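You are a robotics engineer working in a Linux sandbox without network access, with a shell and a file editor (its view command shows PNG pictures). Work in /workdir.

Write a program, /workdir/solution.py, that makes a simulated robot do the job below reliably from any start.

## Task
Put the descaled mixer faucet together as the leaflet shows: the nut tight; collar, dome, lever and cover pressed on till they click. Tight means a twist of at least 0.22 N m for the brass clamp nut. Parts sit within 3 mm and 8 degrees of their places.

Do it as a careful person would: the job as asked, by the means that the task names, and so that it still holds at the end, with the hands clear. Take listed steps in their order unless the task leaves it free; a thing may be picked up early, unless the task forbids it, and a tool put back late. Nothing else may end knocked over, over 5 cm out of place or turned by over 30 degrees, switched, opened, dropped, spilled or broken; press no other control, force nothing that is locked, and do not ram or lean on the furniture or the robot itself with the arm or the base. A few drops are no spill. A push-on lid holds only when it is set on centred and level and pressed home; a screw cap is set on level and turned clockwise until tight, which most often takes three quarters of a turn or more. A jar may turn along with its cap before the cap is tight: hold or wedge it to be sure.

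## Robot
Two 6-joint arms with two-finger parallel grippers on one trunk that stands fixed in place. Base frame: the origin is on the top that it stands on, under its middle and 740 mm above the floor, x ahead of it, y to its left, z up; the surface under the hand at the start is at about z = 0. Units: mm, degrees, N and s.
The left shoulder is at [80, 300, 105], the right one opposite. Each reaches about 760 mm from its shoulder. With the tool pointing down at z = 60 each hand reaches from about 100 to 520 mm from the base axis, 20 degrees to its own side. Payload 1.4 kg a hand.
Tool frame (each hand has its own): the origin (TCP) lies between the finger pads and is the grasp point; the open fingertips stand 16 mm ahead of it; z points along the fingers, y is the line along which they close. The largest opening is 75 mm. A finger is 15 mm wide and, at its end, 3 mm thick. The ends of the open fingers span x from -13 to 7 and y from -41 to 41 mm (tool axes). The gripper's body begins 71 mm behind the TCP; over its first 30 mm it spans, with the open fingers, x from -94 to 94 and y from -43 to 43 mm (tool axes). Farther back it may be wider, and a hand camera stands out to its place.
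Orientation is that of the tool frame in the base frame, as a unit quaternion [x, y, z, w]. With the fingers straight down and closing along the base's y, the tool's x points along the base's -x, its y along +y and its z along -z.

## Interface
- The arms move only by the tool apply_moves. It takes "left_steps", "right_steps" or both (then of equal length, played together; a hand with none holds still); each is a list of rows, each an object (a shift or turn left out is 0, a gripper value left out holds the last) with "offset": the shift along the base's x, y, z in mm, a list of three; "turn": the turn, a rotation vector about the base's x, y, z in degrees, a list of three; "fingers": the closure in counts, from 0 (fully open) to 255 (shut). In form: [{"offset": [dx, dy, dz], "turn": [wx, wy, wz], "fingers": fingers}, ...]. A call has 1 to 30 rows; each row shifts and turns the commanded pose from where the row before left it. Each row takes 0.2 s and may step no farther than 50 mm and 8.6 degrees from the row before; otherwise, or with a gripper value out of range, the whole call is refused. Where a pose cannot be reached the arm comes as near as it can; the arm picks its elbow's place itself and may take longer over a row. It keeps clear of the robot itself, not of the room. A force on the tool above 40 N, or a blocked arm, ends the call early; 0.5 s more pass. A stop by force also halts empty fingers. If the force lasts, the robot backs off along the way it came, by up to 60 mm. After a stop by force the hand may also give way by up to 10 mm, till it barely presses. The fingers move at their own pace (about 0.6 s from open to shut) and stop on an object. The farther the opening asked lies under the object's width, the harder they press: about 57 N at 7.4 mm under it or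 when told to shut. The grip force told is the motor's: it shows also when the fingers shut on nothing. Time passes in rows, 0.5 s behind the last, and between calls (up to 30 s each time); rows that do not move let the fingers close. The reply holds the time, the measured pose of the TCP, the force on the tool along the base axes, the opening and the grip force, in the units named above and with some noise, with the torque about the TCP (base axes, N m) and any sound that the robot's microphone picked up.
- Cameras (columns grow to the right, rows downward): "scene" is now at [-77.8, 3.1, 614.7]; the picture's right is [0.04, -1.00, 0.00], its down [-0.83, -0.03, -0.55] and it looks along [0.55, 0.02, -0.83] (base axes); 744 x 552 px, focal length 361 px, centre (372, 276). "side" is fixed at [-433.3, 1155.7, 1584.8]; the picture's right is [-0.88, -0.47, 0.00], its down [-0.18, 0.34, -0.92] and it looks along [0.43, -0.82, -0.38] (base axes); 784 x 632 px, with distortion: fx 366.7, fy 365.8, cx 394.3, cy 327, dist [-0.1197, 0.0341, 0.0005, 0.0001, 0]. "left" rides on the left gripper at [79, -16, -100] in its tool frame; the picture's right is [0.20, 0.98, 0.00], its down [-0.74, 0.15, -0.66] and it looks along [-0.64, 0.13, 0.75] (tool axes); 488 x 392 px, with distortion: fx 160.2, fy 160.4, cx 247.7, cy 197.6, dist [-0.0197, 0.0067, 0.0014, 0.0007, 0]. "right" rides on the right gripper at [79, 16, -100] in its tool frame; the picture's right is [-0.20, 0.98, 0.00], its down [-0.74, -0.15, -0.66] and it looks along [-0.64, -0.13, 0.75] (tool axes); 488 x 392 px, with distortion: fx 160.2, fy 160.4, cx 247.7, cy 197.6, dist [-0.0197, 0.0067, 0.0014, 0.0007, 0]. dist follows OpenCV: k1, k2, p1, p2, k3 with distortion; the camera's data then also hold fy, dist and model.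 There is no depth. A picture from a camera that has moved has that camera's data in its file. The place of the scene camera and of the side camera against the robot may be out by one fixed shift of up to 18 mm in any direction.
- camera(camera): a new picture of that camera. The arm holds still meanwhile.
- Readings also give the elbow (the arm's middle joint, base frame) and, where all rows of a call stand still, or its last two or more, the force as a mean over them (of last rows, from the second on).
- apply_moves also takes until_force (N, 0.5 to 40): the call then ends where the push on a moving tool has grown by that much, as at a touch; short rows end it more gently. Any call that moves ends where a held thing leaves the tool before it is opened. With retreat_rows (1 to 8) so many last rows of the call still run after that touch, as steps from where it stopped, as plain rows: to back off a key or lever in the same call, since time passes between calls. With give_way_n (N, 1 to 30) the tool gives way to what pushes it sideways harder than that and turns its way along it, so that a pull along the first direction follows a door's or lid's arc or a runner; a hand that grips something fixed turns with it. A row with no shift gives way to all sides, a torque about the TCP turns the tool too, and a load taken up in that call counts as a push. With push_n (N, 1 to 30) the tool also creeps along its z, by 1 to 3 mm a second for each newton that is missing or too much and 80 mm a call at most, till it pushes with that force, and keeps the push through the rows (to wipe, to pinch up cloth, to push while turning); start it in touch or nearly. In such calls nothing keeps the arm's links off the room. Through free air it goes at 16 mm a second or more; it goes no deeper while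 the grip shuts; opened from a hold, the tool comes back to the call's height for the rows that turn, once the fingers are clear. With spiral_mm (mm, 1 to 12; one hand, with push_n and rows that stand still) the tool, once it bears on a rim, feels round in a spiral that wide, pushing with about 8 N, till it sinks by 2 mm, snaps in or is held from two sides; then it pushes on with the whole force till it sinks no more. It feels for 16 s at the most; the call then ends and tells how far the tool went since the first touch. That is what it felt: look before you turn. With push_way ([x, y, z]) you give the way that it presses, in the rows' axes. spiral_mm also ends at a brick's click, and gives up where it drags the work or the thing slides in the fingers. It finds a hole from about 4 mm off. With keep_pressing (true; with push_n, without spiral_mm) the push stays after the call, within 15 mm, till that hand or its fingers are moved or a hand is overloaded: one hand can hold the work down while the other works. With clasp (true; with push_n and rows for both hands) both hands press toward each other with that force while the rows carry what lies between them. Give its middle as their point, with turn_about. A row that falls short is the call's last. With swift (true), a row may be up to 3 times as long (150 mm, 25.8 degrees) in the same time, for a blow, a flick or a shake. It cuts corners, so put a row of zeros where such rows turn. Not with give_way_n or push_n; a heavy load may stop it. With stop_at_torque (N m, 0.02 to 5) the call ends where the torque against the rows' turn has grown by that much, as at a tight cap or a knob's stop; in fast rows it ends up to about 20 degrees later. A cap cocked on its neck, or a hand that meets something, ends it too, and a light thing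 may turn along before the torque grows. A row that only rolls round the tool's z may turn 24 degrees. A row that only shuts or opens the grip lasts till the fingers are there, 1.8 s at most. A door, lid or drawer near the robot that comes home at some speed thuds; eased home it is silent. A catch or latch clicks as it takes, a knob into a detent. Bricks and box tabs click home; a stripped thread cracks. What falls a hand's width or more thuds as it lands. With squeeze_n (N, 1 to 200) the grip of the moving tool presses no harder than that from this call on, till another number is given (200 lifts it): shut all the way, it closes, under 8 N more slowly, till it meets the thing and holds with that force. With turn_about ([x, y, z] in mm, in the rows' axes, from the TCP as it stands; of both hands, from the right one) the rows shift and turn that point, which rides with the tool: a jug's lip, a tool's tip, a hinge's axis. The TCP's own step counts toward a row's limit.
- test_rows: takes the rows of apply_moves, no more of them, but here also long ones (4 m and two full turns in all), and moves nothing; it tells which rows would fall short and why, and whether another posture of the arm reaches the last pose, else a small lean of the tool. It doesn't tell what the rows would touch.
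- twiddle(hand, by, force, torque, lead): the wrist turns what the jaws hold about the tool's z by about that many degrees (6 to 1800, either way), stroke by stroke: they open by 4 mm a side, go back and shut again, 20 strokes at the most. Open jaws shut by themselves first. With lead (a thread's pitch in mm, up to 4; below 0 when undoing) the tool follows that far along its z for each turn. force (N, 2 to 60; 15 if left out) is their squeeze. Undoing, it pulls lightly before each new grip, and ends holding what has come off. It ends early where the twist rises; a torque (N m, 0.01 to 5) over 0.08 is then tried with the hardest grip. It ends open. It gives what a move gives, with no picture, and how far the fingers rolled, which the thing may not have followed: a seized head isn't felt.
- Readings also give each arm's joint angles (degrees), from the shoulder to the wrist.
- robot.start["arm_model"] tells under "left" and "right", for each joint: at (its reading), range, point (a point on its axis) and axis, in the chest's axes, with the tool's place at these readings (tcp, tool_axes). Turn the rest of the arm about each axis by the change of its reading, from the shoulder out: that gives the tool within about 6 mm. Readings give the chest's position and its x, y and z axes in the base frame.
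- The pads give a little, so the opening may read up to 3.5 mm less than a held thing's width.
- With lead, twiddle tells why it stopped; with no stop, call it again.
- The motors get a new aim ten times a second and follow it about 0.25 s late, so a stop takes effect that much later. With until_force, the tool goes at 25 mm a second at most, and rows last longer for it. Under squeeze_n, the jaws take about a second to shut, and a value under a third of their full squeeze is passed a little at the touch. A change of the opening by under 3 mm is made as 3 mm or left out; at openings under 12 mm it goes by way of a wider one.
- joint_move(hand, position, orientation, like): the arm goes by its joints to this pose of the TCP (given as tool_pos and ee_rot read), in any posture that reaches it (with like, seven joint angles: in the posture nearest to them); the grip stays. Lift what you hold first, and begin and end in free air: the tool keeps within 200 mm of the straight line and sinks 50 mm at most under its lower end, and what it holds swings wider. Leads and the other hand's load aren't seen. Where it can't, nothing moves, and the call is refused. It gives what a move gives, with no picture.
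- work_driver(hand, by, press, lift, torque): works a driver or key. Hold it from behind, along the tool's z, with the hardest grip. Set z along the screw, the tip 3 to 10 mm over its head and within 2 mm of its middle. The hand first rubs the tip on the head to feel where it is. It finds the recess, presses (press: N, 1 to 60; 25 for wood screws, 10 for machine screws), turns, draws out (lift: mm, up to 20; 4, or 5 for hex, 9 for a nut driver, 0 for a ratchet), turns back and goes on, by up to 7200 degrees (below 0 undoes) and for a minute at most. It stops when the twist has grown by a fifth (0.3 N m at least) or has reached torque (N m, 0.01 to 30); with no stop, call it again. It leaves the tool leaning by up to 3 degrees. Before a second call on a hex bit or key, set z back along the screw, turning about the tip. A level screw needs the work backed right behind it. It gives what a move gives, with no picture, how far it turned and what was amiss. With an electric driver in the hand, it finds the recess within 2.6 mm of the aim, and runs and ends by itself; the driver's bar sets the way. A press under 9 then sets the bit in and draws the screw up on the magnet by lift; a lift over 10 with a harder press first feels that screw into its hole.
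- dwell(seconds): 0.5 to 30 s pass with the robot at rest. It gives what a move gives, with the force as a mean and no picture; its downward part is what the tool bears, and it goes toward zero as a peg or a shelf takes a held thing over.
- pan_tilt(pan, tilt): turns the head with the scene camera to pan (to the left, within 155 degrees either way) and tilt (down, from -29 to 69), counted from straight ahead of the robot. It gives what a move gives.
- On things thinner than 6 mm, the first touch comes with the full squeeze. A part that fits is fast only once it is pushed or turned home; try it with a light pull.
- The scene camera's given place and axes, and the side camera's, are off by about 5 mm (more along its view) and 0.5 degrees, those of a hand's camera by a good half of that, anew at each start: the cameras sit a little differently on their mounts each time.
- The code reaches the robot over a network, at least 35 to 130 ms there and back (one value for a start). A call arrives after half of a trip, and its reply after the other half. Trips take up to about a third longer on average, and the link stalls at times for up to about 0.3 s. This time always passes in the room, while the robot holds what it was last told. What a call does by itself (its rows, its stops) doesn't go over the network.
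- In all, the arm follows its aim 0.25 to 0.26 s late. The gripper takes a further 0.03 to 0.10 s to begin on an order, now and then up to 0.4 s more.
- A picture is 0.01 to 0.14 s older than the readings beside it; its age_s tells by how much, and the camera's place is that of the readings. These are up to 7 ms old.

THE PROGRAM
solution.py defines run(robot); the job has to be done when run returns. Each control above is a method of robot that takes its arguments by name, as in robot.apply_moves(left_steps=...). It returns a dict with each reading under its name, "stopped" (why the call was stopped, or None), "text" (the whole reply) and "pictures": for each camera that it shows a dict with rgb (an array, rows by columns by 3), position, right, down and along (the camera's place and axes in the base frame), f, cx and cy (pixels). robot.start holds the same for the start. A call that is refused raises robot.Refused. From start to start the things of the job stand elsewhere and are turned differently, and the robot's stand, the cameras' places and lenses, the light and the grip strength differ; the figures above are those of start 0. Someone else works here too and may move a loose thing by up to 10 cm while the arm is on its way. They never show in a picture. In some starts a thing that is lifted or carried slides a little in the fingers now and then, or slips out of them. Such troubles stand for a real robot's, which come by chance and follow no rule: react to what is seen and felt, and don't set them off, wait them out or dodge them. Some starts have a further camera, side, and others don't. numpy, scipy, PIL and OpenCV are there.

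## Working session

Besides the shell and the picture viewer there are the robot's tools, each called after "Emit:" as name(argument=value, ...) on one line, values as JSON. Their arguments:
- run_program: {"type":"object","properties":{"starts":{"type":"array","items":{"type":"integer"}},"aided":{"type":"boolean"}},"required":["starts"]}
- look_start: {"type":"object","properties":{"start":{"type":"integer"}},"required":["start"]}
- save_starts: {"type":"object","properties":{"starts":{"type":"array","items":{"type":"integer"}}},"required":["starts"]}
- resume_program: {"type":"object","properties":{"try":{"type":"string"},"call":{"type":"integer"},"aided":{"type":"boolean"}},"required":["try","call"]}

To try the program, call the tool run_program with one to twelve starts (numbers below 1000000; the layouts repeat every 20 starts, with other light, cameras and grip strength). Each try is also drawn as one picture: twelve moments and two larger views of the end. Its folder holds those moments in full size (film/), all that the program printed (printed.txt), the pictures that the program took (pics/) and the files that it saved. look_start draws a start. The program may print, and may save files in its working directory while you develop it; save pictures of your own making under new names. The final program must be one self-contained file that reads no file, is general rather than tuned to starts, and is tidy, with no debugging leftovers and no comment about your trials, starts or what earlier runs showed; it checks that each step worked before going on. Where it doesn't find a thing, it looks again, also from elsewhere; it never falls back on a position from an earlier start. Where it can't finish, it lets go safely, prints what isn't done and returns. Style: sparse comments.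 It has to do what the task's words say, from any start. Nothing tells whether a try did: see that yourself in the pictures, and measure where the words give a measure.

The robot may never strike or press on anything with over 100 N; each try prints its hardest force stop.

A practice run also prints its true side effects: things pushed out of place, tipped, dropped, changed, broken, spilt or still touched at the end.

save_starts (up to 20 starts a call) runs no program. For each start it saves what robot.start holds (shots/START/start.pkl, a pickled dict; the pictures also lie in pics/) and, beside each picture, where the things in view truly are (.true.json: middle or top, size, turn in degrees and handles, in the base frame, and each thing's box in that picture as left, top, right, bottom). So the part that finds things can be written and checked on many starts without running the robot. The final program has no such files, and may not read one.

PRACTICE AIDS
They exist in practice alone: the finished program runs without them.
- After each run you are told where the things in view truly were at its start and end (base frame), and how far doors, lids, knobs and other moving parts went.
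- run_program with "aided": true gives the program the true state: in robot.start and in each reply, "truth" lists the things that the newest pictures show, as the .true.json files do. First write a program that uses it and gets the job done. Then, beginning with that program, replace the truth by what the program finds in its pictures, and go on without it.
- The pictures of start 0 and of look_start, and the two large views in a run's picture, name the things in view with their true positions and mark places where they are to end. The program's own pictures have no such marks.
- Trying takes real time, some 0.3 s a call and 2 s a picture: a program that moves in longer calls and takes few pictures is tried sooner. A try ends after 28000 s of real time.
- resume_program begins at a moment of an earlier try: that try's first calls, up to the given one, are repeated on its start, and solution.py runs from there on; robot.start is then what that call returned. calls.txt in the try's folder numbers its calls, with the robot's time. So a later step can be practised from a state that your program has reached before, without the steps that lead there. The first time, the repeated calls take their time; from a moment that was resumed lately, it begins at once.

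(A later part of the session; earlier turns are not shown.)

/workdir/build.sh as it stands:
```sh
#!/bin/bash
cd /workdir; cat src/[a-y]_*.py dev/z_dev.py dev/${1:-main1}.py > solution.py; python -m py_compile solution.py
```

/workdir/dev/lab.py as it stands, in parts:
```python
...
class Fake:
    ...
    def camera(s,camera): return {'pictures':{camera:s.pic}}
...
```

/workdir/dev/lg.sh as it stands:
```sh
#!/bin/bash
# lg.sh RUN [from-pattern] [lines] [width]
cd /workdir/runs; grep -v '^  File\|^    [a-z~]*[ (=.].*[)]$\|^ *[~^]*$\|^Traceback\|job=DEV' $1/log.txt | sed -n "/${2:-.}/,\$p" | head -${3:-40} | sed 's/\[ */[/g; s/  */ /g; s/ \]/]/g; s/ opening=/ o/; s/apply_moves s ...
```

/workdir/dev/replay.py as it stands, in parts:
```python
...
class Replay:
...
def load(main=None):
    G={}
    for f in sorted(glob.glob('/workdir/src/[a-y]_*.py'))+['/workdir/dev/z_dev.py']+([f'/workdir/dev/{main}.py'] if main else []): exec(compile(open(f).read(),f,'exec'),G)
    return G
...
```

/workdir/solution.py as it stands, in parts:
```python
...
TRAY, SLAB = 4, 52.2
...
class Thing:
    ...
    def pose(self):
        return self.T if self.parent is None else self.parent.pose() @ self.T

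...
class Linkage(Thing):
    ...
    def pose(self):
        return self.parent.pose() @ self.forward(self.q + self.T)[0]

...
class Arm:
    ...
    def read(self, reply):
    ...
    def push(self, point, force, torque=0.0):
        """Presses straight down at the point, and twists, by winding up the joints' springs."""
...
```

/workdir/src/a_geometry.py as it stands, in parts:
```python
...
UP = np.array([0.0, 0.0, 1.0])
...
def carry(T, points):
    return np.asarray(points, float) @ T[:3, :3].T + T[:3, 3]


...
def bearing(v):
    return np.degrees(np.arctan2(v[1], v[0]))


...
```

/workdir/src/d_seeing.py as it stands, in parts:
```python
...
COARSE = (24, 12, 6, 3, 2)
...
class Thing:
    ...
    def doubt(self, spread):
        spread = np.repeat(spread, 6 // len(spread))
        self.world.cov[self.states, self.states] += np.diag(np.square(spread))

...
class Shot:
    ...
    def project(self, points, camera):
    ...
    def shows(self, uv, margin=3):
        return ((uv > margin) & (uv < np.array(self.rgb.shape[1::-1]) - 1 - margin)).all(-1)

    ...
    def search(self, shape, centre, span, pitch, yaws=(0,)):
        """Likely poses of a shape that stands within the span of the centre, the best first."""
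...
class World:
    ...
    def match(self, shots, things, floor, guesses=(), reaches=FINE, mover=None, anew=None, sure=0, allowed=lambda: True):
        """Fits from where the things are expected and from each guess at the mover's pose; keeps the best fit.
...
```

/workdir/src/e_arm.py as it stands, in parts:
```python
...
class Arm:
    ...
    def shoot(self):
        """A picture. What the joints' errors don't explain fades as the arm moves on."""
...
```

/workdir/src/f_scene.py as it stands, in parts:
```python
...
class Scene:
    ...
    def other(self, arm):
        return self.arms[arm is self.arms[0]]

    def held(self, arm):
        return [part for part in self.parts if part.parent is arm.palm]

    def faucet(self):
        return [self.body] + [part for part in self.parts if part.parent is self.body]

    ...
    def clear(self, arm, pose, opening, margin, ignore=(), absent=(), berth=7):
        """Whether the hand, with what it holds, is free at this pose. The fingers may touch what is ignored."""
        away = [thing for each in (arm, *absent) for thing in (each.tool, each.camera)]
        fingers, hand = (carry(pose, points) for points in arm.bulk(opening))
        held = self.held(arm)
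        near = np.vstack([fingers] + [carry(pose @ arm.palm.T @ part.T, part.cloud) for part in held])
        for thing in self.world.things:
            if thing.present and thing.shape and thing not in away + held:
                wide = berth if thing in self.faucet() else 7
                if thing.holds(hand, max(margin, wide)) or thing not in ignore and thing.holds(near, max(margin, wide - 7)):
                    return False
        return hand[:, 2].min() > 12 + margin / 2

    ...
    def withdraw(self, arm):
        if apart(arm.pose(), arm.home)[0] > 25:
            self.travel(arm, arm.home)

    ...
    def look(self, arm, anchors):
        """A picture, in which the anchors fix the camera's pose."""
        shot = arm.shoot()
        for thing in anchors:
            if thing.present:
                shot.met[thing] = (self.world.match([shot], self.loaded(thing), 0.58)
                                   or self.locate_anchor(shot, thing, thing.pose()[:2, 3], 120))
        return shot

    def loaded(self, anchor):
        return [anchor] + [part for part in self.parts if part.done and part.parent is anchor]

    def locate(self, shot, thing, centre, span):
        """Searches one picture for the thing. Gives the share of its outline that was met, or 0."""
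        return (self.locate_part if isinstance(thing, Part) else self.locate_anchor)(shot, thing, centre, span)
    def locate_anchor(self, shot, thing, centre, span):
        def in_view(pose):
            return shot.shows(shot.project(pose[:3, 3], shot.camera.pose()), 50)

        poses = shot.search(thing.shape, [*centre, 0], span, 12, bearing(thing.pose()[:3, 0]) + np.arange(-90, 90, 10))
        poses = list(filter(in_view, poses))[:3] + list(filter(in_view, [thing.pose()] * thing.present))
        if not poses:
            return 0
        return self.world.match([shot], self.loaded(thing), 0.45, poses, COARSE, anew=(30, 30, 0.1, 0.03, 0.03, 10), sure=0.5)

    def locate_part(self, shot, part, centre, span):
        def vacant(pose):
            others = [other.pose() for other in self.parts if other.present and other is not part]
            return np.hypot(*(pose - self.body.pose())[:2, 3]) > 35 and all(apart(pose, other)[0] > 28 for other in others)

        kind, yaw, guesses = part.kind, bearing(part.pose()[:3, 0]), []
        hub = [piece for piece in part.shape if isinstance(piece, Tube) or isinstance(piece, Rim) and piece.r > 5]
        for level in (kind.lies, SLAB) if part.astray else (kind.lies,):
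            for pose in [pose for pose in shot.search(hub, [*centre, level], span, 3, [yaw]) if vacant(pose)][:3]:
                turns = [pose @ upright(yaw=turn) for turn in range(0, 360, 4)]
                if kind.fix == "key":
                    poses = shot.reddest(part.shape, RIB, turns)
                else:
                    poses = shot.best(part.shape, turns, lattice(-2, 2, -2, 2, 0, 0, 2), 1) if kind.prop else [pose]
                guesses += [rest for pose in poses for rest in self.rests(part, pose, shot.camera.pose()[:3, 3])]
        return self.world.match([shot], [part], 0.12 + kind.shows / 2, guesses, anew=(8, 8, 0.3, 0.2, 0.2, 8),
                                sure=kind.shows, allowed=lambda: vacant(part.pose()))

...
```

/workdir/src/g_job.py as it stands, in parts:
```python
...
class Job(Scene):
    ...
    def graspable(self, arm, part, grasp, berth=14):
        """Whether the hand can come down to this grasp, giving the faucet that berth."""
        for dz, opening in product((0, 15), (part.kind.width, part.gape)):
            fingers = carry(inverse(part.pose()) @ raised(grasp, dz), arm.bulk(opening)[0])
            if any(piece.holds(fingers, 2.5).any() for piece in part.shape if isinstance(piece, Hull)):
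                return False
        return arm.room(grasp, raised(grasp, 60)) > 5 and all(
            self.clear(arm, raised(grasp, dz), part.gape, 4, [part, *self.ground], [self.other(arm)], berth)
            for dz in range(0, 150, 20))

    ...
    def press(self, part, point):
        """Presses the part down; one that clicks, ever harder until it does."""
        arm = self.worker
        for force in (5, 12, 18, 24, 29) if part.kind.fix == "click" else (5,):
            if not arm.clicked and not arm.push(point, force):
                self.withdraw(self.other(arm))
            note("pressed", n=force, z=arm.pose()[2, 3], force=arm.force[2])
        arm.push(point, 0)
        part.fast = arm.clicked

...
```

```bash
cd /workdir; cat > dev/sub.py <<'E'
def sub(p,*pairs):
    s=open(p).read()
    for a,b in pairs:
        if isinstance(a,tuple):
            i=s.index(a[0]); j=s.index(a[1],i); s=s[:i]+b+s[j:]
        else:
            assert s.count(a)==1,(p,a,s.count(a)); s=s.replace(a,b)
    open(p,'w').write(s)
E
python - <<'E'
import sys; sys.path.insert(0,'dev'); from sub import sub
sub('src/g_job.py',('''            if not arm.clicked and not arm.push(point, force):
                self.withdraw(self.other(arm))
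''','''            if arm.clicked:
                break
            if not arm.push(point, force):
                self.withdraw(self.other(arm))
'''),('for dz in range(0, 150, 20))','for dz in range(8 if part.pose()[2, 3] > SLAB - 5 else 0, 150, 20))'))
sub('src/f_scene.py',('        held = self.held(arm)\n','        held, faucet = self.held(arm), self.faucet()\n'),('thing in self.faucet() else','thing in faucet else'))
E
./build.sh main1; cd dev; cat > t26.py <<'E'
# old job code of a run with the new look(); logs to runs/re_RUN
from replay import *
import re
run=sys.argv[1]; G={}; old=open(f'/workdir/runs/{run}/solution.py').read(); exec(compile(old,'old','exec'),G)
N=load(); import types
for cls,names in (('World',('measure','match')),('Scene',('look','loaded','locate_anchor'))):
    for n in names: f=getattr(N[cls],n); setattr(G[cls],n,types.FunctionType(f.__code__,G,n,f.__defaults__,f.__closure__))
d=f'/workdir/runs/re_{run}'; os.makedirs(d,exist_ok=True); os.chdir(d); R=Replay(run); R.calls=R.calls[:int(sys.argv[2])]; G['run'](R)
E
export OMP_NUM_THREADS=1; (python t26.py 028_start212 720 & python t26.py 028_start217 960; wait) 2>&1 | tail -3; cd ..; for s in 212 217; do grep -E "align|depth|released|regrip" runs/re_028_start$s/log.txt | sed -E 's/^\[([0-9]+)\] (.).* (BR|WR|spou|coll|cart|nut|dome|leve|cove) on.*TRUE[^|]*\| body([0-9.]+)( \| body([0-9.]+))?.*/\2\3\4\6/' | tr '\n' ' '; echo; tail -1 runs/re_028_start$s/log.txt; done; dev/lg.sh re_028_start212 "CHECKPOINT 8a" 5 150;  dev/lg.sh re_028_start217 "CHECKPOINT 10a" 8 150
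```

```text
          ~~~~~~~^^^^^
IndexError: list index out of range

aWR.68.76 aWR.00.74 dWR.69 dWR.69 aWR.70.76 aWR.66.74 dWR.63 rWR.67.81 aBR.57.80 aBR.56.79 rBR.58.76 aspou.65.59 aspou.67.65 dspou.69 rspou.62.66 aBR.50.62 aBR.47.63 rBR.50.65 aWR.53.64 aWR.54.67 dWR.53 rWR.56.67 acoll.53.68 acoll.54.67 dcoll.56 dcoll.56 acoll.56.70 acoll.56.67 dcoll.53 rcoll.56.68 acart.56.69 acart.00.67 dcart.54 rcart.53.65 anut.47.58 anut.51.61 dnut.48 rnut.52 rnut.51 rnut.51 rnut.53 rnut.54 rnut.53 rnut.53 rnut.54 rnut.53 rnut.53 rnut.55 rnut.56 rnut.54 rnut.53 rnut.48.63 adome.59.49 adome.60.53 ddome.62 ddome.60 adome.60.55 adome.62.54 ddome.62 ddome.62 adome.62.55 adome.63.54   File "old", line 1273, in align 
wall 142 cpu 141
aWR.78.67 aWR.78.68 dWR.71 rWR.74.69 aBR.68.69 aBR.63.70 rBR.55.54 rBR.58.57 rBR.62.61 rBR.62.66 aspou.61.75 aspou.64.74 dspou.61 rspou.58.72 aBR.55.55 aBR.56.52 rBR.00.47 rBR.53.48 rBR.56.49 rBR.54.57 aWR.55.62 aWR.55.60 dWR.55 rWR.56.59 acoll.59.62 acoll.61.59 dcoll.58 rcoll.61.61 acart.59.57 acart.60.55 dcart.57 rcart.58.55 anut.56.52 anut.58.53 dnut.56 dnut.55 rnut.60 rnut.60 rnut.61 rnut.60 rnut.60 rnut.62 rnut.61 rnut.61 rnut.62 rnut.62 rnut.63 rnut.64 rnut.62 rnut.63 rnut.56.52 adome.53.64 adome.53.68 ddome.54 rdome.52.59 aleve.55.59 aleve.53.59 dleve.53 dleve.54 aleve.54.59 aleve.52.61 dleve.54 rleve.00.58 acove.50.54 [918] align cove at [282.4 143.8  62. ] t0.3 y179.9 palm [-1  0  1][0 0 0] TRUE [367 -31 233] t1 y-150 | body.56 | body.56 #126 met=0 opening=20.6 dcove.51 dcove.50 acove.52.55 acove.49.55 dcove.49 
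wall 163 cpu 162
CHECKPOINT 8a call 659 cpu 126
[661] align dome on [1. 1.5 209.8] t0.9 y-42.1 p[0 0 -1][0 1 0] T[1 2 209] t1 y-41 b.59 b.49 #106 met=0.51 o54.8
[667] align dome on [-11.3 -1.3 177.6] t0.1 y-41.8 p[0 0 -1][0 1 0] T[-11 -2 177] t1 y-41 b.60 b.53 #107 met=0.57 o54.8
[682] depth dome on [-11. 0.3 177.6] t2.7 y-42.2 p[0 0 -1][0 1 0] T[-10 -1 176] t4 y-41 b.62 #108 met=0.66 o54.8
[682] BLOCKED dome on [-11. 0.3 177.6] t2.7 y-42.2
CHECKPOINT 10a call 896 cpu 142
[898] align cove on [5.4 -11. 227.2] t1.0 y25.1 p[-1 0 1][0 0 0] T[7 -11 227] t1 y28 b.50 b.54 #125 met=0.86 o20.6
[918] align cove at [282.4 143.8 62.] t0.3 y179.9 p[-1 0 1][0 0 0] T[367 -31 233] t1 y-150 b.56 b.56 #126 met=0 o20.6
[934] depth cove on [2.9 -12.3 226.8] t7.0 y25.1 p[6 0 -9][0 7 0] T[-3 -4 222] t0 y28 b.51 #127 met=0.63 o20.6
[934] BLOCKED cove on [2.9 -12.3 226.8] t7.0 y25.1
[936] depth cove on [8.2 -10.3 214.5] t5.2 y25.3 p[9 0 -11][0 -4 0] T[0 0 210] t1 y28 b.50 #128 met=0.6 o20.6
[938] align cove on [-0.8 0.7 228.5] t2.7 y25.0 p[-1 0 0][1 -1 0] T[0 0 228] t1 y29 b.52 b.55 #129 met=0.89 o20.6
[944] align cove on [-3.9 4.9 235.1] t2.3 y25.0 p[-1 0 0][1 1 0] T[-3 4 234] t2 y28 b.49 b.55 #130 met=0.9 o20.6
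```

```bash
cd /workdir/dev; sed -i 's/self.loaded(thing), 0.58)/self.loaded(thing), 0.54)/; s/self.loaded(thing), 0.45, poses/self.loaded(thing), 0.4, poses/' ../src/f_scene.py; cat >> t26.py <<'E'
E
python - <<'E'
s=open('t26.py').read()
s=s.replace("d=f'/workdir","""W=G['World']; f0=W.fit; FITS=[]
def fit(s,shots,things,reaches,start=0):
    r=f0(s,shots,things,reaches,start); FITS.append((reaches[0],*np.round(r,2))); return r
W.fit=fit; l0=G['Scene'].look
def look(s,arm,anchors):
    FITS.clear(); shot=l0(s,arm,anchors)
    if anchors==[s.body] and not shot.met[s.body]: print(run,len(G['DEV']['calls']),G['DEV']['n']+1,[tuple(map(float,x)) for x in FITS])
    return shot
G['Scene'].look=look
d=f'/workdir""")
open('t26.py','w').write(s)
E
export OMP_NUM_THREADS=1; (python t26.py 028_start212 480 & python t26.py 028_start217 855; wait) 2>&1 | grep ^028
```

```text
028_start212 86 18 [(6.0, 0.64, 218.0, 61.63)]
028_start212 463 79 [(6.0, 0.55, 432.0, 61.66), (24.0, 0.22, 255.0, 3.85), (24.0, 0.21, 275.0, 1.25), (24.0, 0.19, 264.0, 1.28), (6.0, 0.55, 432.0, 61.66)]
028_start217 860 118 [(6.0, 0.54, 273.0, 8.25)]
```

```bash
cd /workdir; python - <<'E'
import sys; sys.path.insert(0,'dev'); from sub import sub
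sub('src/f_scene.py',
(('        shot = arm.shoot()\n        for thing in anchors','    def loaded('),
'''        shot = arm.shoot()
        for thing in anchors:
            shot.met[thing] = thing.present and self.world.match([shot], self.loaded(thing), 0.54)
            if thing.present and not shot.met[thing]:
                arm.tool.doubt(2.5 * arm.WOBBLE * self.in_view(shot, thing, thing.pose()))
                shot.met[thing] = self.locate_anchor(shot, thing, thing.pose()[:2, 3], 120)
        return shot

    def in_view(self, shot, anchor, pose):
        return shot.shows(shot.project(carry(pose, UP * (90 if anchor is self.body else 0)), shot.camera.pose()), 40)

'''),
(('        def in_view(pose):','    def locate_part'),
'''        poses = shot.search(thing.shape, [*centre, 0], span, 12, bearing(thing.pose()[:3, 0]) + np.arange(-90, 90, 10))
        poses = [pose for pose in [thing.pose()] * thing.present + poses if self.in_view(shot, thing, pose)][:4]
        things = self.loaded(thing)
        if not poses:
            return 0
        return self.world.match([shot], things, 0.4 if things[1:] else 0.5, poses, COARSE,
                                anew=(30, 30, 0.1, 0.03, 0.03, 10), sure=0.5)

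'''))
E
sed -i "s/('look','loaded','locate_anchor')/('look','loaded','locate_anchor','in_view')/" dev/t26.py; ./build.sh main1; cd dev;  export OMP_NUM_THREADS=1; (python t26.py 028_start212 480 & python t26.py 028_start222 400; wait) 2>&1 | grep ^028; cd ..;  dev/lg.sh re_028_start212 "\[8[0-9]\]" 2 150; dev/lg.sh re_028_start212 "\[46[0-9]\]" 2 150;  dev/lg.sh re_028_start222 "." 6 150; cat dev/main3.py 2>/dev/null | head -5
```

```text
028_start212 288 51 [(6.0, 0.3, 291.0, 12.29), (24.0, 0.26, 288.0, 15.51), (24.0, 0.23, 220.0, 17.19), (24.0, 0.25, 223.0, 1.59), (24.0, 0.0, 0.0, 0.0), (6.0, 0.3, 291.0, 6.29), (24.0, 0.3, 293.0, 4.65)]
028_start212 289 52 [(6.0, 0.38, 231.0, 12.81), (24.0, 0.39, 225.0, 8.52), (24.0, 0.36, 233.0, 8.13), (24.0, 0.36, 233.0, 8.13), (24.0, 0.37, 233.0, 9.67), (6.0, 0.38, 229.0, 11.14), (24.0, 0.39, 231.0, 11.15)]
[87] align WR on [1.1 -3. 167.6] t0.1 y42.5 p[0 0 2][0 1 0] T[2 -2 167] t0 y45 b.68 b.75 #18 met=0.6 o52.8
[98] depth WR on [0.9 -2.4 159.1] t0.5 y42.8 p[0 0 2][0 1 0] T[1 -2 158] t1 y45 b.68 #19 met=0.6 o52.8
[8] find b.74(9,-3,0,-1) #1 joints=[0.2 -0.5 -0.2 -2.4 0.3 -0.3]
[12] tie b.75(10,-3,0,0) #2 joints=[0.3 -0.5 -0.1 -2.5 -0.2 -1.3] mount=[0.6 -1.9 -1.6]
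[16] tie b.76(6,2,0,1) #3 joints=[0.2 0.2 -0.1 0.3 2.4 0.4] mount=[2.9 3.8 -1.6]
[20] find b.79(6,3,0,1) yell.66(11,5,0,1) #4 joints=[1.1 -0.4 -0.2 -2.7 -0.3 -1.5]
[24] find b.69(7,4,0,2) yell.64(13,5,0,1) WR.89(15,5,0) BR.87(12,4,0) BR.77(14,7,0) WR.92(13,7,0) coll.62(11,4,0) nut.64(14,3,0) #5 joints=[1.1 -0.2 -
[28] find b.00 yell.69(13,5,0,1) #6 joints=[1.1 -0.2 -0.2 -2.8 -0.3 -1.7]
def main(job):
    job.survey()
```

```bash
cd /workdir; dev/lg.sh re_028_start212 "\[2[67][0-9]\]" 9 150; dev/lg.sh re_028_start212 "\[4[5-9][0-9]\]" 4 150;
```

```text
[260] approach WR at [413. -185.6 12.] t0.0 y-180.0 T[415 -192 12] t0 y-179 | #45 met=0.66
[264] gripped WR at [413. -185.6 12.] t0.0 y-180.0 o52.8
[266] lifted WR at [412.3 -186. 76.2] t0.6 y-180.0 p[0 0 0][0 0 0] T[414 -192 75] t0 y-179 | #46 met=0.61 o52.8
CHECKPOINT 4a call 268 cpu 47
[270] align WR on [1.6 0.4 166.6] t0.7 y17.6 p[0 0 0][0 -1 0] T[2 1 165] t1 y20 b.53 b.64 #47 met=0.55 o52.8
[273] align WR on [0.1 -0.6 167.2] t0.2 y17.5 p[0 0 0][0 -1 0] T[0 0 166] t1 y20 b.54 b.67 #48 met=0.56 o52.8
[284] depth WR on [0.4 -0.4 156.2] t0.6 y17.5 p[0 0 0][0 -1 0] T[0 0 155] t0 y20 b.53 #49 met=0.59 o52.8
[286] depth WR on [9.4 5. 153.5] t33.5 y14.2 p[19 0 18][0 -34 0] T[0 0 130] t2 y20 b.51 #50 met=0.4 o52.8
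[286] BLOCKED WR on [9.4 5. 153.5] t33.5 y14.2
```

Emit:
run_program(starts=[224,225,226,227,228,229,230,231,232,237,238,239], aided=true)

```text
start 224: the program ran to its end; ended at 1203 s after 809 calls; force stops 0; side effects: none; picture: runs/029_start224/film.png
truly, at the start (base frame, mm): faucet body middle [357.0, -53.0, 80.0], turned -82.0 degrees; white glide ring middle [447.0, -252.0, 15.0], turned -90.0 degrees; black seal ring middle [448.0, -392.0, 15.0], turned -90.0 degrees; swivel spout middle [370.0, 295.0, 39.0], turned -90.0 degrees; black seal ring middle [362.0, -252.0, 15.0], turned -90.0 degrees; white glide ring middle [363.0, -392.0, 15.0], turned -90.0 degrees; blue mixer cartridge middle [270.0, -329.0, 41.0], turned 0.0 degrees; chrome collar middle [275.0, -253.0, 10.0], turned -90.0 degrees; brass clamp nut middle [275.0, -403.0, 18.0], turned -90.0 degrees; chrome dome middle [451.0, 160.0, 21.0], turned -90.0 degrees; mixer lever middle [308.0, 205.0, 20.0], turned -90.0 degrees; grey screw cover middle [278.0, 142.0, 10.0], turned -90.0 degrees; yellow tray middle [362.0, -322.0, 6.0], turned -90.0 degrees; orange tray middle [363.0, 230.0, 17.0], turned -90.0 degrees; faucet leaflet middle [618.0, 268.0, 133.0], turned -92.0 degrees; address label middle [340.0, 500.0, -225.0], turned -90.0 degrees
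truly, at the end (base frame, mm): faucet body middle [357.0, -53.0, 80.0], turned -82.0 degrees; white glide ring middle [357.0, -54.0, 77.0], turned -56.0 degrees; black seal ring middle [357.0, -53.0, 128.0], turned -31.0 degrees; swivel spout middle [310.0, 0.0, 119.0], turned -139.0 degrees; black seal ring middle [357.0, -53.0, 82.0], turned -60.0 degrees; white glide ring middle [357.0, -53.0, 133.0], turned -31.0 degrees; blue mixer cartridge middle [355.0, -53.0, 163.0], turned -82.0 degrees; chrome collar middle [357.0, -53.0, 142.0], turned -62.0 degrees; brass clamp nut middle [357.0, -53.0, 163.0], turned -37.0 degrees; chrome dome middle [357.0, -53.0, 165.0], turned -119.0 degrees; mixer lever middle [324.0, -57.0, 199.0], turned -82.0 degrees; grey screw cover middle [357.0, -53.0, 215.0], turned -64.0 degrees; yellow tray middle [363.0, -322.0, 6.0], turned -90.0 degrees; orange tray middle [363.0, 230.0, 17.0], turned -90.0 degrees; faucet leaflet middle [618.0, 268.0, 133.0], turned -92.0 degrees
The faucet is put together.

start 225: the program ran to its end; ended at 973 s after 881 calls; force stops 1, the hardest at 40 N; side effects: none; picture: runs/029_start225/film.png
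truly, at the start (base frame, mm): faucet body middle [301.0, 66.0, 80.0], turned -102.0 degrees; white glide ring middle [364.0, -155.0, 15.0], turned -90.0 degrees; black seal ring middle [363.0, -295.0, 15.0], turned -90.0 degrees; swivel spout middle [272.0, 393.0, 39.0], turned -90.0 degrees; black seal ring middle [279.0, -155.0, 15.0], turned -90.0 degrees; white glide ring middle [278.0, -295.0, 15.0], turned -90.0 degrees; blue mixer cartridge middle [187.0, -231.0, 41.0], turned 0.0 degrees; chrome collar middle [192.0, -155.0, 10.0], turned -90.0 degrees; brass clamp nut middle [190.0, -305.0, 18.0], turned -90.0 degrees; chrome dome middle [352.0, 258.0, 21.0], turned -90.0 degrees; mixer lever middle [209.0, 303.0, 20.0], turned -90.0 degrees; faucet leaflet middle [531.0, 362.0, 133.0], turned -90.0 degrees; yellow tray middle [279.0, -225.0, 6.0], turned -90.0 degrees; orange tray middle [264.0, 328.0, 17.0], turned -90.0 degrees
truly, at the end (base frame, mm): faucet body middle [302.0, 67.0, 80.0], turned -101.0 degrees; black seal ring middle [302.0, 67.0, 82.0], turned -35.0 degrees; swivel spout middle [273.0, 132.0, 119.0], turned -156.0 degrees; black seal ring middle [287.0, 66.0, 150.0], turned -34.0 degrees; white glide ring middle [278.0, -295.0, 15.0], turned -90.0 degrees; blue mixer cartridge middle [187.0, -231.0, 41.0], turned 0.0 degrees; chrome collar middle [192.0, -155.0, 10.0], turned -90.0 degrees; brass clamp nut middle [190.0, -305.0, 18.0], turned -90.0 degrees; chrome dome middle [352.0, 258.0, 21.0], turned -90.0 degrees; mixer lever middle [209.0, 303.0, 20.0], turned -90.0 degrees; orange tray middle [264.0, 328.0, 17.0], turned -90.0 degrees; yellow tray middle [279.0, -225.0, 6.0], turned -90.0 degrees; faucet leaflet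 middle [531.0, 362.0, 133.0], turned -90.0 degrees
Stopped: no grasp suits the black seal ring. Not done: black seal ring, white glide ring, collar, cartridge, nut, dome, lever, cover.

start 226: the program ran to its end; ended at 1055 s after 714 calls; force stops 0; side effects: none; picture: runs/029_start226/film.png
truly, at the start (base frame, mm): faucet body middle [318.0, 37.0, 80.0], turned -95.0 degrees; white glide ring middle [389.0, -142.0, 15.0], turned -88.0 degrees; black seal ring middle [395.0, -282.0, 15.0], turned -88.0 degrees; swivel spout middle [320.0, 395.0, 39.0], turned -90.0 degrees; black seal ring middle [305.0, -145.0, 15.0], turned -88.0 degrees; white glide ring middle [310.0, -285.0, 15.0], turned -88.0 degrees; blue mixer cartridge middle [215.0, -225.0, 41.0], turned 2.0 degrees; chrome collar middle [218.0, -148.0, 10.0], turned -88.0 degrees; brass clamp nut middle [222.0, -298.0, 18.0], turned -88.0 degrees; chrome dome middle [401.0, 260.0, 21.0], turned -90.0 degrees; mixer lever middle [258.0, 305.0, 20.0], turned -90.0 degrees; orange tray middle [313.0, 330.0, 17.0], turned -90.0 degrees; yellow tray middle [307.0, -215.0, 6.0], turned -88.0 degrees; faucet leaflet middle [586.0, 373.0, 133.0], turned -90.0 degrees
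truly, at the end (base frame, mm): faucet body middle [318.0, 37.0, 80.0], turned -95.0 degrees; white glide ring middle [318.0, 37.0, 77.0], turned -62.0 degrees; black seal ring middle [317.0, 37.0, 82.0], turned -35.0 degrees; swivel spout middle [284.0, 100.0, 119.0], turned -152.0 degrees; black seal ring middle [318.0, 37.0, 128.0], turned -57.0 degrees; white glide ring middle [318.0, 37.0, 133.0], turned -40.0 degrees; blue mixer cartridge middle [316.0, 37.0, 163.0], turned -96.0 degrees; chrome collar middle [318.0, 37.0, 142.0], turned -98.0 degrees; brass clamp nut middle [318.0, 37.0, 163.0], turned -22.0 degrees; chrome dome middle [318.0, 37.0, 165.0], turned -129.0 degrees; mixer lever middle [284.0, 41.0, 199.0], turned -96.0 degrees; grey screw cover middle [317.0, 37.0, 215.0], turned -77.0 degrees; orange tray middle [313.0, 330.0, 17.0], turned -90.0 degrees; yellow tray middle [307.0, -215.0, 6.0], turned -88.0 degrees; faucet leaflet middle [586.0, 373.0, 133.0], turned -90.0 degrees
The faucet is put together.

start 227: the program ran to its end; ended at 1154 s after 940 calls; force stops 0; side effects: none; picture: runs/029_start227/film.png
truly, at the start (base frame, mm): faucet body middle [286.0, -44.0, 80.0], turned -104.0 degrees; white glide ring middle [416.0, -244.0, 15.0], turned -85.0 degrees; black seal ring middle [427.0, -384.0, 15.0], turned -85.0 degrees; swivel spout middle [321.0, 298.0, 39.0], turned -91.0 degrees; black seal ring middle [331.0, -251.0, 15.0], turned -85.0 degrees; white glide ring middle [343.0, -391.0, 15.0], turned -85.0 degrees; blue mixer cartridge middle [246.0, -335.0, 41.0], turned 5.0 degrees; chrome collar middle [245.0, -258.0, 10.0], turned -85.0 degrees; brass clamp nut middle [256.0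, -408.0, 18.0], turned -85.0 degrees; chrome dome middle [400.0, 162.0, 21.0], turned -91.0 degrees; mixer lever middle [258.0, 209.0, 20.0], turned -91.0 degrees; yellow tray middle [337.0, -321.0, 6.0], turned -85.0 degrees; orange tray middle [313.0, 233.0, 17.0], turned -91.0 degrees; faucet leaflet middle [563.0, 240.0, 133.0], turned -90.0 degrees; address label middle [290.0, 500.0, -225.0], turned -90.0 degrees; label feeder middle [316.0, 500.0, -262.0], turned -90.0 degrees
truly, at the end (base frame, mm): faucet body middle [286.0, -44.0, 80.0], turned -104.0 degrees; white glide ring middle [286.0, -43.0, 133.0], turned -43.0 degrees; black seal ring middle [286.0, -44.0, 128.0], turned -17.0 degrees; swivel spout middle [262.0, 23.0, 119.0], turned -161.0 degrees; black seal ring middle [286.0, -44.0, 82.0], turned -54.0 degrees; white glide ring middle [286.0, -44.0, 77.0], turned -16.0 degrees; blue mixer cartridge middle [285.0, -43.0, 163.0], turned -105.0 degrees; chrome collar middle [286.0, -44.0, 142.0], turned -28.0 degrees; brass clamp nut middle [286.0, -44.0, 163.0], turned -19.0 degrees; chrome dome middle [286.0, -44.0, 165.0], turned -125.0 degrees; mixer lever middle [254.0, -35.0, 199.0], turned -106.0 degrees; grey screw cover middle [286.0, -44.0, 215.0], turned -95.0 degrees; yellow tray middle [338.0, -321.0, 6.0], turned -85.0 degrees; orange tray middle [313.0, 233.0, 17.0], turned -91.0 degrees; faucet leaflet middle [563.0, 240.0, 133.0], turned -90.0 degrees
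The faucet is put together.

start 228: the program ran to its end; ended at 874 s after 780 calls; force stops 0; side effects: none; picture: runs/029_start228/film.png
truly, at the start (base frame, mm): faucet body middle [307.0, 65.0, 80.0], turned -69.0 degrees; white glide ring middle [391.0, -149.0, 15.0], turned -82.0 degrees; black seal ring middle [410.0, -288.0, 15.0], turned -82.0 degrees; swivel spout middle [320.0, 395.0, 39.0], turned -90.0 degrees; black seal ring middle [307.0, -161.0, 15.0], turned -82.0 degrees; white glide ring middle [326.0, -299.0, 15.0], turned -82.0 degrees; blue mixer cartridge middle [226.0, -249.0, 41.0], turned 8.0 degrees; chrome collar middle [220.0, -173.0, 10.0], turned -82.0 degrees; brass clamp nut middle [240.0, -321.0, 18.0], turned -82.0 degrees; chrome dome middle [401.0, 260.0, 21.0], turned -90.0 degrees; mixer lever middle [258.0, 305.0, 20.0], turned -90.0 degrees; grey screw cover middle [228.0, 242.0, 10.0], turned -90.0 degrees; orange tray middle [313.0, 330.0, 17.0], turned -90.0 degrees; yellow tray middle [316.0, -230.0, 6.0], turned -82.0 degrees; faucet leaflet middle [568.0, 336.0, 133.0], turned -91.0 degrees
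truly, at the end (base frame, mm): faucet body middle [307.0, 65.0, 80.0], turned -69.0 degrees; white glide ring middle [308.0, 65.0, 77.0], turned -51.0 degrees; black seal ring middle [307.0, 65.0, 82.0], turned -19.0 degrees; swivel spout middle [255.0, 113.0, 119.0], turned -133.0 degrees; black seal ring middle [308.0, 65.0, 128.0], turned -54.0 degrees; white glide ring middle [307.0, 65.0, 133.0], turned -38.0 degrees; blue mixer cartridge middle [226.0, -249.0, 41.0], turned 8.0 degrees; chrome collar middle [307.0, 65.0, 142.0], turned -55.0 degrees; brass clamp nut middle [240.0, -321.0, 18.0], turned -82.0 degrees; chrome dome middle [401.0, 260.0, 21.0], turned -90.0 degrees; mixer lever middle [258.0, 305.0, 20.0], turned -90.0 degrees; grey screw cover middle [228.0, 242.0, 10.0], turned -90.0 degrees; orange tray middle [313.0, 330.0, 17.0], turned -90.0 degrees; yellow tray middle [316.0, -230.0, 6.0], turned -82.0 degrees; faucet leaflet middle [568.0, 336.0, 133.0], turned -91.0 degrees
Stopped: the cartridge is nowhere to be seen. Not done: cartridge, nut, dome, lever, cover.

start 229: the program ran to its end; ended at 1056 s after 697 calls; force stops 0; side effects: none; picture: runs/029_start229/film.png
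truly, at the start (base frame, mm): faucet body middle [350.0, 3.0, 80.0], turned -114.0 degrees; white glide ring middle [462.0, -222.0, 15.0], turned -98.0 degrees; black seal ring middle [443.0, -361.0, 15.0], turned -98.0 degrees; swivel spout middle [370.0, 345.0, 39.0], turned -90.0 degrees; black seal ring middle [378.0, -210.0, 15.0], turned -98.0 degrees; white glide ring middle [359.0, -349.0, 15.0], turned -98.0 degrees; blue mixer cartridge middle [277.0, -273.0, 41.0], turned -8.0 degrees; chrome collar middle [292.0, -198.0, 10.0], turned -98.0 degrees; brass clamp nut middle [270.0, -347.0, 18.0], turned -98.0 degrees; chrome dome middle [451.0, 210.0, 21.0], turned -90.0 degrees; mixer lever middle [308.0, 255.0, 20.0], turned -90.0 degrees; grey screw cover middle [278.0, 192.0, 10.0], turned -90.0 degrees; orange tray middle [363.0, 280.0, 17.0], turned -90.0 degrees; yellow tray middle [369.0, -280.0, 6.0], turned -98.0 degrees; faucet leaflet middle [627.0, 306.0, 133.0], turned -89.0 degrees
truly, at the end (base frame, mm): faucet body middle [350.0, 3.0, 80.0], turned -114.0 degrees; white glide ring middle [351.0, 3.0, 77.0], turned -63.0 degrees; black seal ring middle [350.0, 4.0, 128.0], turned -32.0 degrees; swivel spout middle [339.0, 74.0, 119.0], turned -171.0 degrees; black seal ring middle [350.0, 3.0, 82.0], turned -55.0 degrees; white glide ring middle [350.0, 4.0, 133.0], turned -44.0 degrees; blue mixer cartridge middle [348.0, 3.0, 163.0], turned -114.0 degrees; chrome collar middle [350.0, 3.0, 142.0], turned -95.0 degrees; brass clamp nut middle [350.0, 3.0, 163.0], turned -55.0 degrees; chrome dome middle [350.0, 3.0, 165.0], turned -122.0 degrees; mixer lever middle [320.0, 17.0, 199.0], turned -115.0 degrees; grey screw cover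 middle [350.0, 3.0, 215.0], turned -109.0 degrees; orange tray middle [363.0, 280.0, 17.0], turned -90.0 degrees; yellow tray middle [372.0, -278.0, 6.0], turned -98.0 degrees; faucet leaflet middle [627.0, 306.0, 133.0], turned -89.0 degrees
The faucet is put together.

start 230: the program ran to its end; ended at 826 s after 670 calls; force stops 0; side effects: none; picture: runs/029_start230/film.png
truly, at the start (base frame, mm): faucet body middle [376.0, -4.0, 80.0], turned -85.0 degrees; white glide ring middle [482.0, -216.0, 15.0], turned -94.0 degrees; black seal ring middle [472.0, -356.0, 15.0], turned -94.0 degrees; swivel spout middle [370.0, 345.0, 39.0], turned -90.0 degrees; black seal ring middle [397.0, -210.0, 15.0], turned -94.0 degrees; white glide ring middle [387.0, -350.0, 15.0], turned -94.0 degrees; blue mixer cartridge middle [300.0, -280.0, 41.0], turned -4.0 degrees; chrome collar middle [310.0, -204.0, 10.0], turned -94.0 degrees; brass clamp nut middle [299.0, -354.0, 18.0], turned -94.0 degrees; chrome dome middle [451.0, 210.0, 21.0], turned -90.0 degrees; mixer lever middle [308.0, 255.0, 20.0], turned -90.0 degrees; orange tray middle [363.0, 280.0, 17.0], turned -90.0 degrees; yellow tray middle [392.0, -280.0, 6.0], turned -94.0 degrees; faucet leaflet middle [618.0, 279.0, 133.0], turned -92.0 degrees
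truly, at the end (base frame, mm): faucet body middle [377.0, -4.0, 80.0], turned -85.0 degrees; white glide ring middle [377.0, -5.0, 77.0], turned -62.0 degrees; black seal ring middle [381.0, -5.0, 155.0], turned -49.0 degrees; swivel spout middle [327.0, 47.0, 119.0], turned -136.0 degrees; black seal ring middle [377.0, -5.0, 82.0], turned -64.0 degrees; white glide ring middle [388.0, -350.0, 15.0], turned -94.0 degrees; blue mixer cartridge middle [300.0, -280.0, 41.0], turned -4.0 degrees; chrome collar middle [311.0, -204.0, 10.0], turned -94.0 degrees; brass clamp nut middle [299.0, -354.0, 18.0], turned -94.0 degrees; chrome dome middle [451.0, 210.0, 21.0], turned -90.0 degrees; mixer lever middle [308.0, 255.0, 20.0], turned -90.0 degrees; grey screw cover middle [278.0, 192.0, 10.0], turned -90.0 degrees; orange tray middle [363.0, 280.0, 17.0], turned -90.0 degrees; yellow tray middle [392.0, -280.0, 6.0], turned -94.0 degrees; faucet leaflet middle [654.0, 302.0, 133.0], turned -90.0 degrees
Stopped: the black seal ring is nowhere to be seen. Not done: black seal ring, white glide ring, collar, cartridge, nut, dome, lever, cover.

start 231: the program ran to its end; ended at 1055 s after 722 calls; force stops 0; side effects: none; picture: runs/029_start231/film.png
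truly, at the start (base frame, mm): faucet body middle [347.0, -35.0, 80.0], turned -72.0 degrees; white glide ring middle [437.0, -245.0, 15.0], turned -83.0 degrees; black seal ring middle [455.0, -384.0, 15.0], turned -83.0 degrees; swivel spout middle [370.0, 295.0, 39.0], turned -90.0 degrees; black seal ring middle [353.0, -255.0, 15.0], turned -83.0 degrees; white glide ring middle [371.0, -394.0, 15.0], turned -83.0 degrees; blue mixer cartridge middle [271.0, -343.0, 41.0], turned 7.0 degrees; chrome collar middle [267.0, -267.0, 10.0], turned -83.0 degrees; brass clamp nut middle [285.0, -415.0, 18.0], turned -83.0 degrees; chrome dome middle [451.0, 160.0, 21.0], turned -90.0 degrees; mixer lever middle [308.0, 205.0, 20.0], turned -90.0 degrees; grey screw cover middle [278.0, 142.0, 10.0], turned -90.0 degrees; orange tray middle [363.0, 230.0, 17.0], turned -90.0 degrees; yellow tray middle [362.0, -325.0, 6.0], turned -83.0 degrees; faucet leaflet middle [616.0, 217.0, 133.0], turned -88.0 degrees; address label middle [340.0, 500.0, -225.0], turned -90.0 degrees
truly, at the end (base frame, mm): faucet body middle [347.0, -35.0, 80.0], turned -72.0 degrees; white glide ring middle [347.0, -35.0, 133.0], turned -47.0 degrees; black seal ring middle [348.0, -35.0, 128.0], turned -23.0 degrees; swivel spout middle [290.0, 7.0, 119.0], turned -127.0 degrees; black seal ring middle [347.0, -35.0, 82.0], turned -51.0 degrees; white glide ring middle [348.0, -35.0, 77.0], turned -21.0 degrees; blue mixer cartridge middle [346.0, -35.0, 163.0], turned -72.0 degrees; chrome collar middle [347.0, -35.0, 142.0], turned -38.0 degrees; brass clamp nut middle [347.0, -35.0, 163.0], turned -21.0 degrees; chrome dome middle [347.0, -35.0, 165.0], turned -120.0 degrees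; mixer lever middle [317.0, -46.0, 199.0], turned -71.0 degrees; grey screw cover middle [348.0, -35.0, 215.0], turned -103.0 degrees; yellow tray middle [362.0, -325.0, 6.0], turned -83.0 degrees; orange tray middle [363.0, 230.0, 17.0], turned -90.0 degrees; faucet leaflet middle [616.0, 217.0, 133.0], turned -88.0 degrees
The faucet is put together.

start 232: the program ran to its end; ended at 1159 s after 843 calls; force stops 0; side effects: none; picture: runs/029_start232/film.png
truly, at the start (base frame, mm): faucet body middle [354.0, -3.0, 80.0], turned -81.0 degrees; white glide ring middle [414.0, -192.0, 15.0], turned -89.0 degrees; black seal ring middle [417.0, -332.0, 15.0], turned -89.0 degrees; swivel spout middle [320.0, 345.0, 39.0], turned -90.0 degrees; black seal ring middle [329.0, -194.0, 15.0], turned -89.0 degrees; white glide ring middle [332.0, -334.0, 15.0], turned -89.0 degrees; blue mixer cartridge middle [239.0, -272.0, 41.0], turned 1.0 degrees; chrome collar middle [242.0, -195.0, 10.0], turned -89.0 degrees; brass clamp nut middle [245.0, -345.0, 18.0], turned -89.0 degrees; chrome dome middle [401.0, 210.0, 21.0], turned -90.0 degrees; mixer lever middle [258.0, 255.0, 20.0], turned -90.0 degrees; grey screw cover middle [228.0, 192.0, 10.0], turned -90.0 degrees; yellow tray middle [331.0, -264.0, 6.0], turned -89.0 degrees; orange tray middle [313.0, 280.0, 17.0], turned -90.0 degrees; faucet leaflet middle [562.0, 312.0, 133.0], turned -90.0 degrees; address label middle [290.0, 550.0, -225.0], turned -90.0 degrees
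truly, at the end (base frame, mm): faucet body middle [355.0, -4.0, 80.0], turned -81.0 degrees; white glide ring middle [355.0, -4.0, 77.0], turned -60.0 degrees; black seal ring middle [354.0, -3.0, 128.0], turned -33.0 degrees; swivel spout middle [304.0, 47.0, 119.0], turned -135.0 degrees; black seal ring middle [355.0, -4.0, 82.0], turned -68.0 degrees; white glide ring middle [355.0, -3.0, 133.0], turned -37.0 degrees; blue mixer cartridge middle [353.0, -4.0, 163.0], turned -80.0 degrees; chrome collar middle [355.0, -4.0, 142.0], turned -63.0 degrees; brass clamp nut middle [355.0, -4.0, 163.0], turned -23.0 degrees; chrome dome middle [355.0, -4.0, 165.0], turned -121.0 degrees; mixer lever middle [321.0, -8.0, 199.0], turned -82.0 degrees; grey screw cover middle [354.0, -4.0, 215.0], turned -74.0 degrees; orange tray middle [314.0, 279.0, 17.0], turned -90.0 degrees; yellow tray middle [331.0, -264.0, 6.0], turned -89.0 degrees; faucet leaflet middle [562.0, 312.0, 133.0], turned -90.0 degrees
The faucet is put together.

start 237: the program ran to its end; ended at 1062 s after 746 calls; force stops 0; side effects: none; picture: runs/029_start237/film.png
truly, at the start (base frame, mm): faucet body middle [361.0, -31.0, 80.0], turned -84.0 degrees; white glide ring middle [451.0, -262.0, 15.0], turned -89.0 degrees; black seal ring middle [454.0, -402.0, 15.0], turned -89.0 degrees; swivel spout middle [370.0, 295.0, 39.0], turned -90.0 degrees; black seal ring middle [367.0, -264.0, 15.0], turned -89.0 degrees; white glide ring middle [369.0, -404.0, 15.0], turned -89.0 degrees; blue mixer cartridge middle [276.0, -342.0, 41.0], turned 1.0 degrees; chrome collar middle [280.0, -265.0, 10.0], turned -89.0 degrees; brass clamp nut middle [281.0,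 -415.0, 18.0], turned -89.0 degrees; chrome dome middle [451.0, 160.0, 21.0], turned -90.0 degrees; mixer lever middle [308.0, 205.0, 20.0], turned -90.0 degrees; grey screw cover middle [278.0, 142.0, 10.0], turned -90.0 degrees; yellow tray middle [368.0, -334.0, 6.0], turned -89.0 degrees; orange tray middle [363.0, 230.0, 17.0], turned -90.0 degrees; faucet leaflet middle [625.0, 219.0, 133.0], turned -91.0 degrees; label feeder middle [366.0, 500.0, -262.0], turned -90.0 degrees
truly, at the end (base frame, mm): faucet body middle [361.0, -31.0, 80.0], turned -84.0 degrees; white glide ring middle [360.0, -31.0, 133.0], turned -53.0 degrees; black seal ring middle [361.0, -32.0, 128.0], turned -28.0 degrees; swivel spout middle [313.0, 21.0, 119.0], turned -138.0 degrees; black seal ring middle [361.0, -32.0, 82.0], turned -57.0 degrees; white glide ring middle [361.0, -32.0, 77.0], turned -30.0 degrees; blue mixer cartridge middle [359.0, -31.0, 163.0], turned -85.0 degrees; chrome collar middle [361.0, -31.0, 142.0], turned -57.0 degrees; brass clamp nut middle [361.0, -31.0, 163.0], turned -38.0 degrees; chrome dome middle [361.0, -31.0, 165.0], turned -119.0 degrees; mixer lever middle [328.0, -34.0, 199.0], turned -85.0 degrees; grey screw cover middle [361.0, -31.0, 215.0], turned -62.0 degrees; yellow tray middle [368.0, -334.0, 6.0], turned -89.0 degrees; orange tray middle [363.0, 230.0, 17.0], turned -90.0 degrees; faucet leaflet middle [625.0, 219.0, 133.0], turned -91.0 degrees
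The faucet is put together.

start 238: the program ran to its end; ended at 1067 s after 749 calls; force stops 0; side effects: none; picture: runs/029_start238/film.png
truly, at the start (base frame, mm): faucet body middle [378.0, 5.0, 80.0], turned -103.0 degrees; white glide ring middle [454.0, -207.0, 15.0], turned -92.0 degrees; black seal ring middle [450.0, -347.0, 15.0], turned -92.0 degrees; swivel spout middle [370.0, 345.0, 39.0], turned -90.0 degrees; black seal ring middle [369.0, -205.0, 15.0], turned -92.0 degrees; white glide ring middle [365.0, -345.0, 15.0], turned -92.0 degrees; blue mixer cartridge middle [275.0, -278.0, 41.0], turned -2.0 degrees; chrome collar middle [282.0, -202.0, 10.0], turned -92.0 degrees; brass clamp nut middle [277.0, -352.0, 18.0], turned -92.0 degrees; chrome dome middle [451.0, 210.0, 21.0], turned -90.0 degrees; mixer lever middle [308.0, 255.0, 20.0], turned -90.0 degrees; grey screw cover middle [278.0, 192.0, 10.0], turned -90.0 degrees; orange tray middle [363.0, 280.0, 17.0], turned -90.0 degrees; yellow tray middle [367.0, -275.0, 6.0], turned -92.0 degrees; faucet leaflet middle [629.0, 288.0, 133.0], turned -91.0 degrees
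truly, at the end (base frame, mm): faucet body middle [393.0, -9.0, 80.0], turned -103.0 degrees; white glide ring middle [393.0, -10.0, 77.0], turned -62.0 degrees; black seal ring middle [393.0, -9.0, 128.0], turned -45.0 degrees; swivel spout middle [358.0, 53.0, 119.0], turned -151.0 degrees; black seal ring middle [393.0, -10.0, 82.0], turned -69.0 degrees; white glide ring middle [392.0, -9.0, 133.0], turned -43.0 degrees; blue mixer cartridge middle [391.0, -9.0, 163.0], turned -103.0 degrees; chrome collar middle [393.0, -9.0, 142.0], turned -74.0 degrees; brass clamp nut middle [393.0, -9.0, 163.0], turned -54.0 degrees; chrome dome middle [393.0, -9.0, 165.0], turned -122.0 degrees; mixer lever middle [360.0, -2.0, 199.0], turned -103.0 degrees; grey screw cover middle [392.0, -9.0, 215.0], turned -97.0 degrees; orange tray middle [363.0, 280.0, 17.0], turned -90.0 degrees; yellow tray middle [368.0, -275.0, 6.0], turned -92.0 degrees; faucet leaflet middle [629.0, 288.0, 133.0], turned -91.0 degrees
The faucet is put together.

start 239: the program ran to its end; ended at 748 s after 567 calls; force stops 0; side effects: none; picture: runs/029_start239/film.png
truly, at the start (base frame, mm): faucet body middle [320.0, -138.0, 80.0], turned -85.0 degrees; white glide ring middle [416.0, -349.0, 15.0], turned -92.0 degrees; black seal ring middle [411.0, -489.0, 15.0], turned -92.0 degrees; swivel spout middle [320.0, 195.0, 39.0], turned -90.0 degrees; black seal ring middle [331.0, -346.0, 15.0], turned -92.0 degrees; white glide ring middle [327.0, -486.0, 15.0], turned -92.0 degrees; blue mixer cartridge middle [237.0, -419.0, 41.0], turned -2.0 degrees; chrome collar middle [244.0, -343.0, 10.0], turned -92.0 degrees; brass clamp nut middle [238.0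, -493.0, 18.0], turned -92.0 degrees; chrome dome middle [401.0, 60.0, 21.0], turned -90.0 degrees; mixer lever middle [258.0, 105.0, 20.0], turned -90.0 degrees; yellow tray middle [329.0, -416.0, 6.0], turned -92.0 degrees; orange tray middle [313.0, 130.0, 17.0], turned -90.0 degrees; faucet leaflet middle [573.0, 129.0, 133.0], turned -93.0 degrees; label feeder middle [316.0, 400.0, -262.0], turned -90.0 degrees
truly, at the end (base frame, mm): faucet body middle [320.0, -138.0, 80.0], turned -85.0 degrees; white glide ring middle [320.0, -138.0, 77.0], turned -53.0 degrees; black seal ring middle [321.0, -133.0, 153.0], turned -17.0 degrees; swivel spout middle [275.0, -83.0, 119.0], turned -140.0 degrees; black seal ring middle [320.0, -138.0, 82.0], turned -53.0 degrees; white glide ring middle [327.0, -489.0, 15.0], turned -92.0 degrees; blue mixer cartridge middle [237.0, -421.0, 41.0], turned -3.0 degrees; chrome collar middle [246.0, -345.0, 10.0], turned -92.0 degrees; brass clamp nut middle [238.0, -495.0, 18.0], turned -93.0 degrees; chrome dome middle [401.0, 60.0, 21.0], turned -90.0 degrees; mixer lever middle [258.0, 105.0, 20.0], turned -90.0 degrees; yellow tray middle [329.0, -419.0, 6.0], turned -92.0 degrees; orange tray middle [313.0, 130.0, 17.0], turned -90.0 degrees; faucet leaflet middle [573.0, 129.0, 133.0], turned -93.0 degrees
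Stopped: no grasp suits the black seal ring. Not done: black seal ring, white glide ring, collar, cartridge, nut, dome, lever, cover.
```

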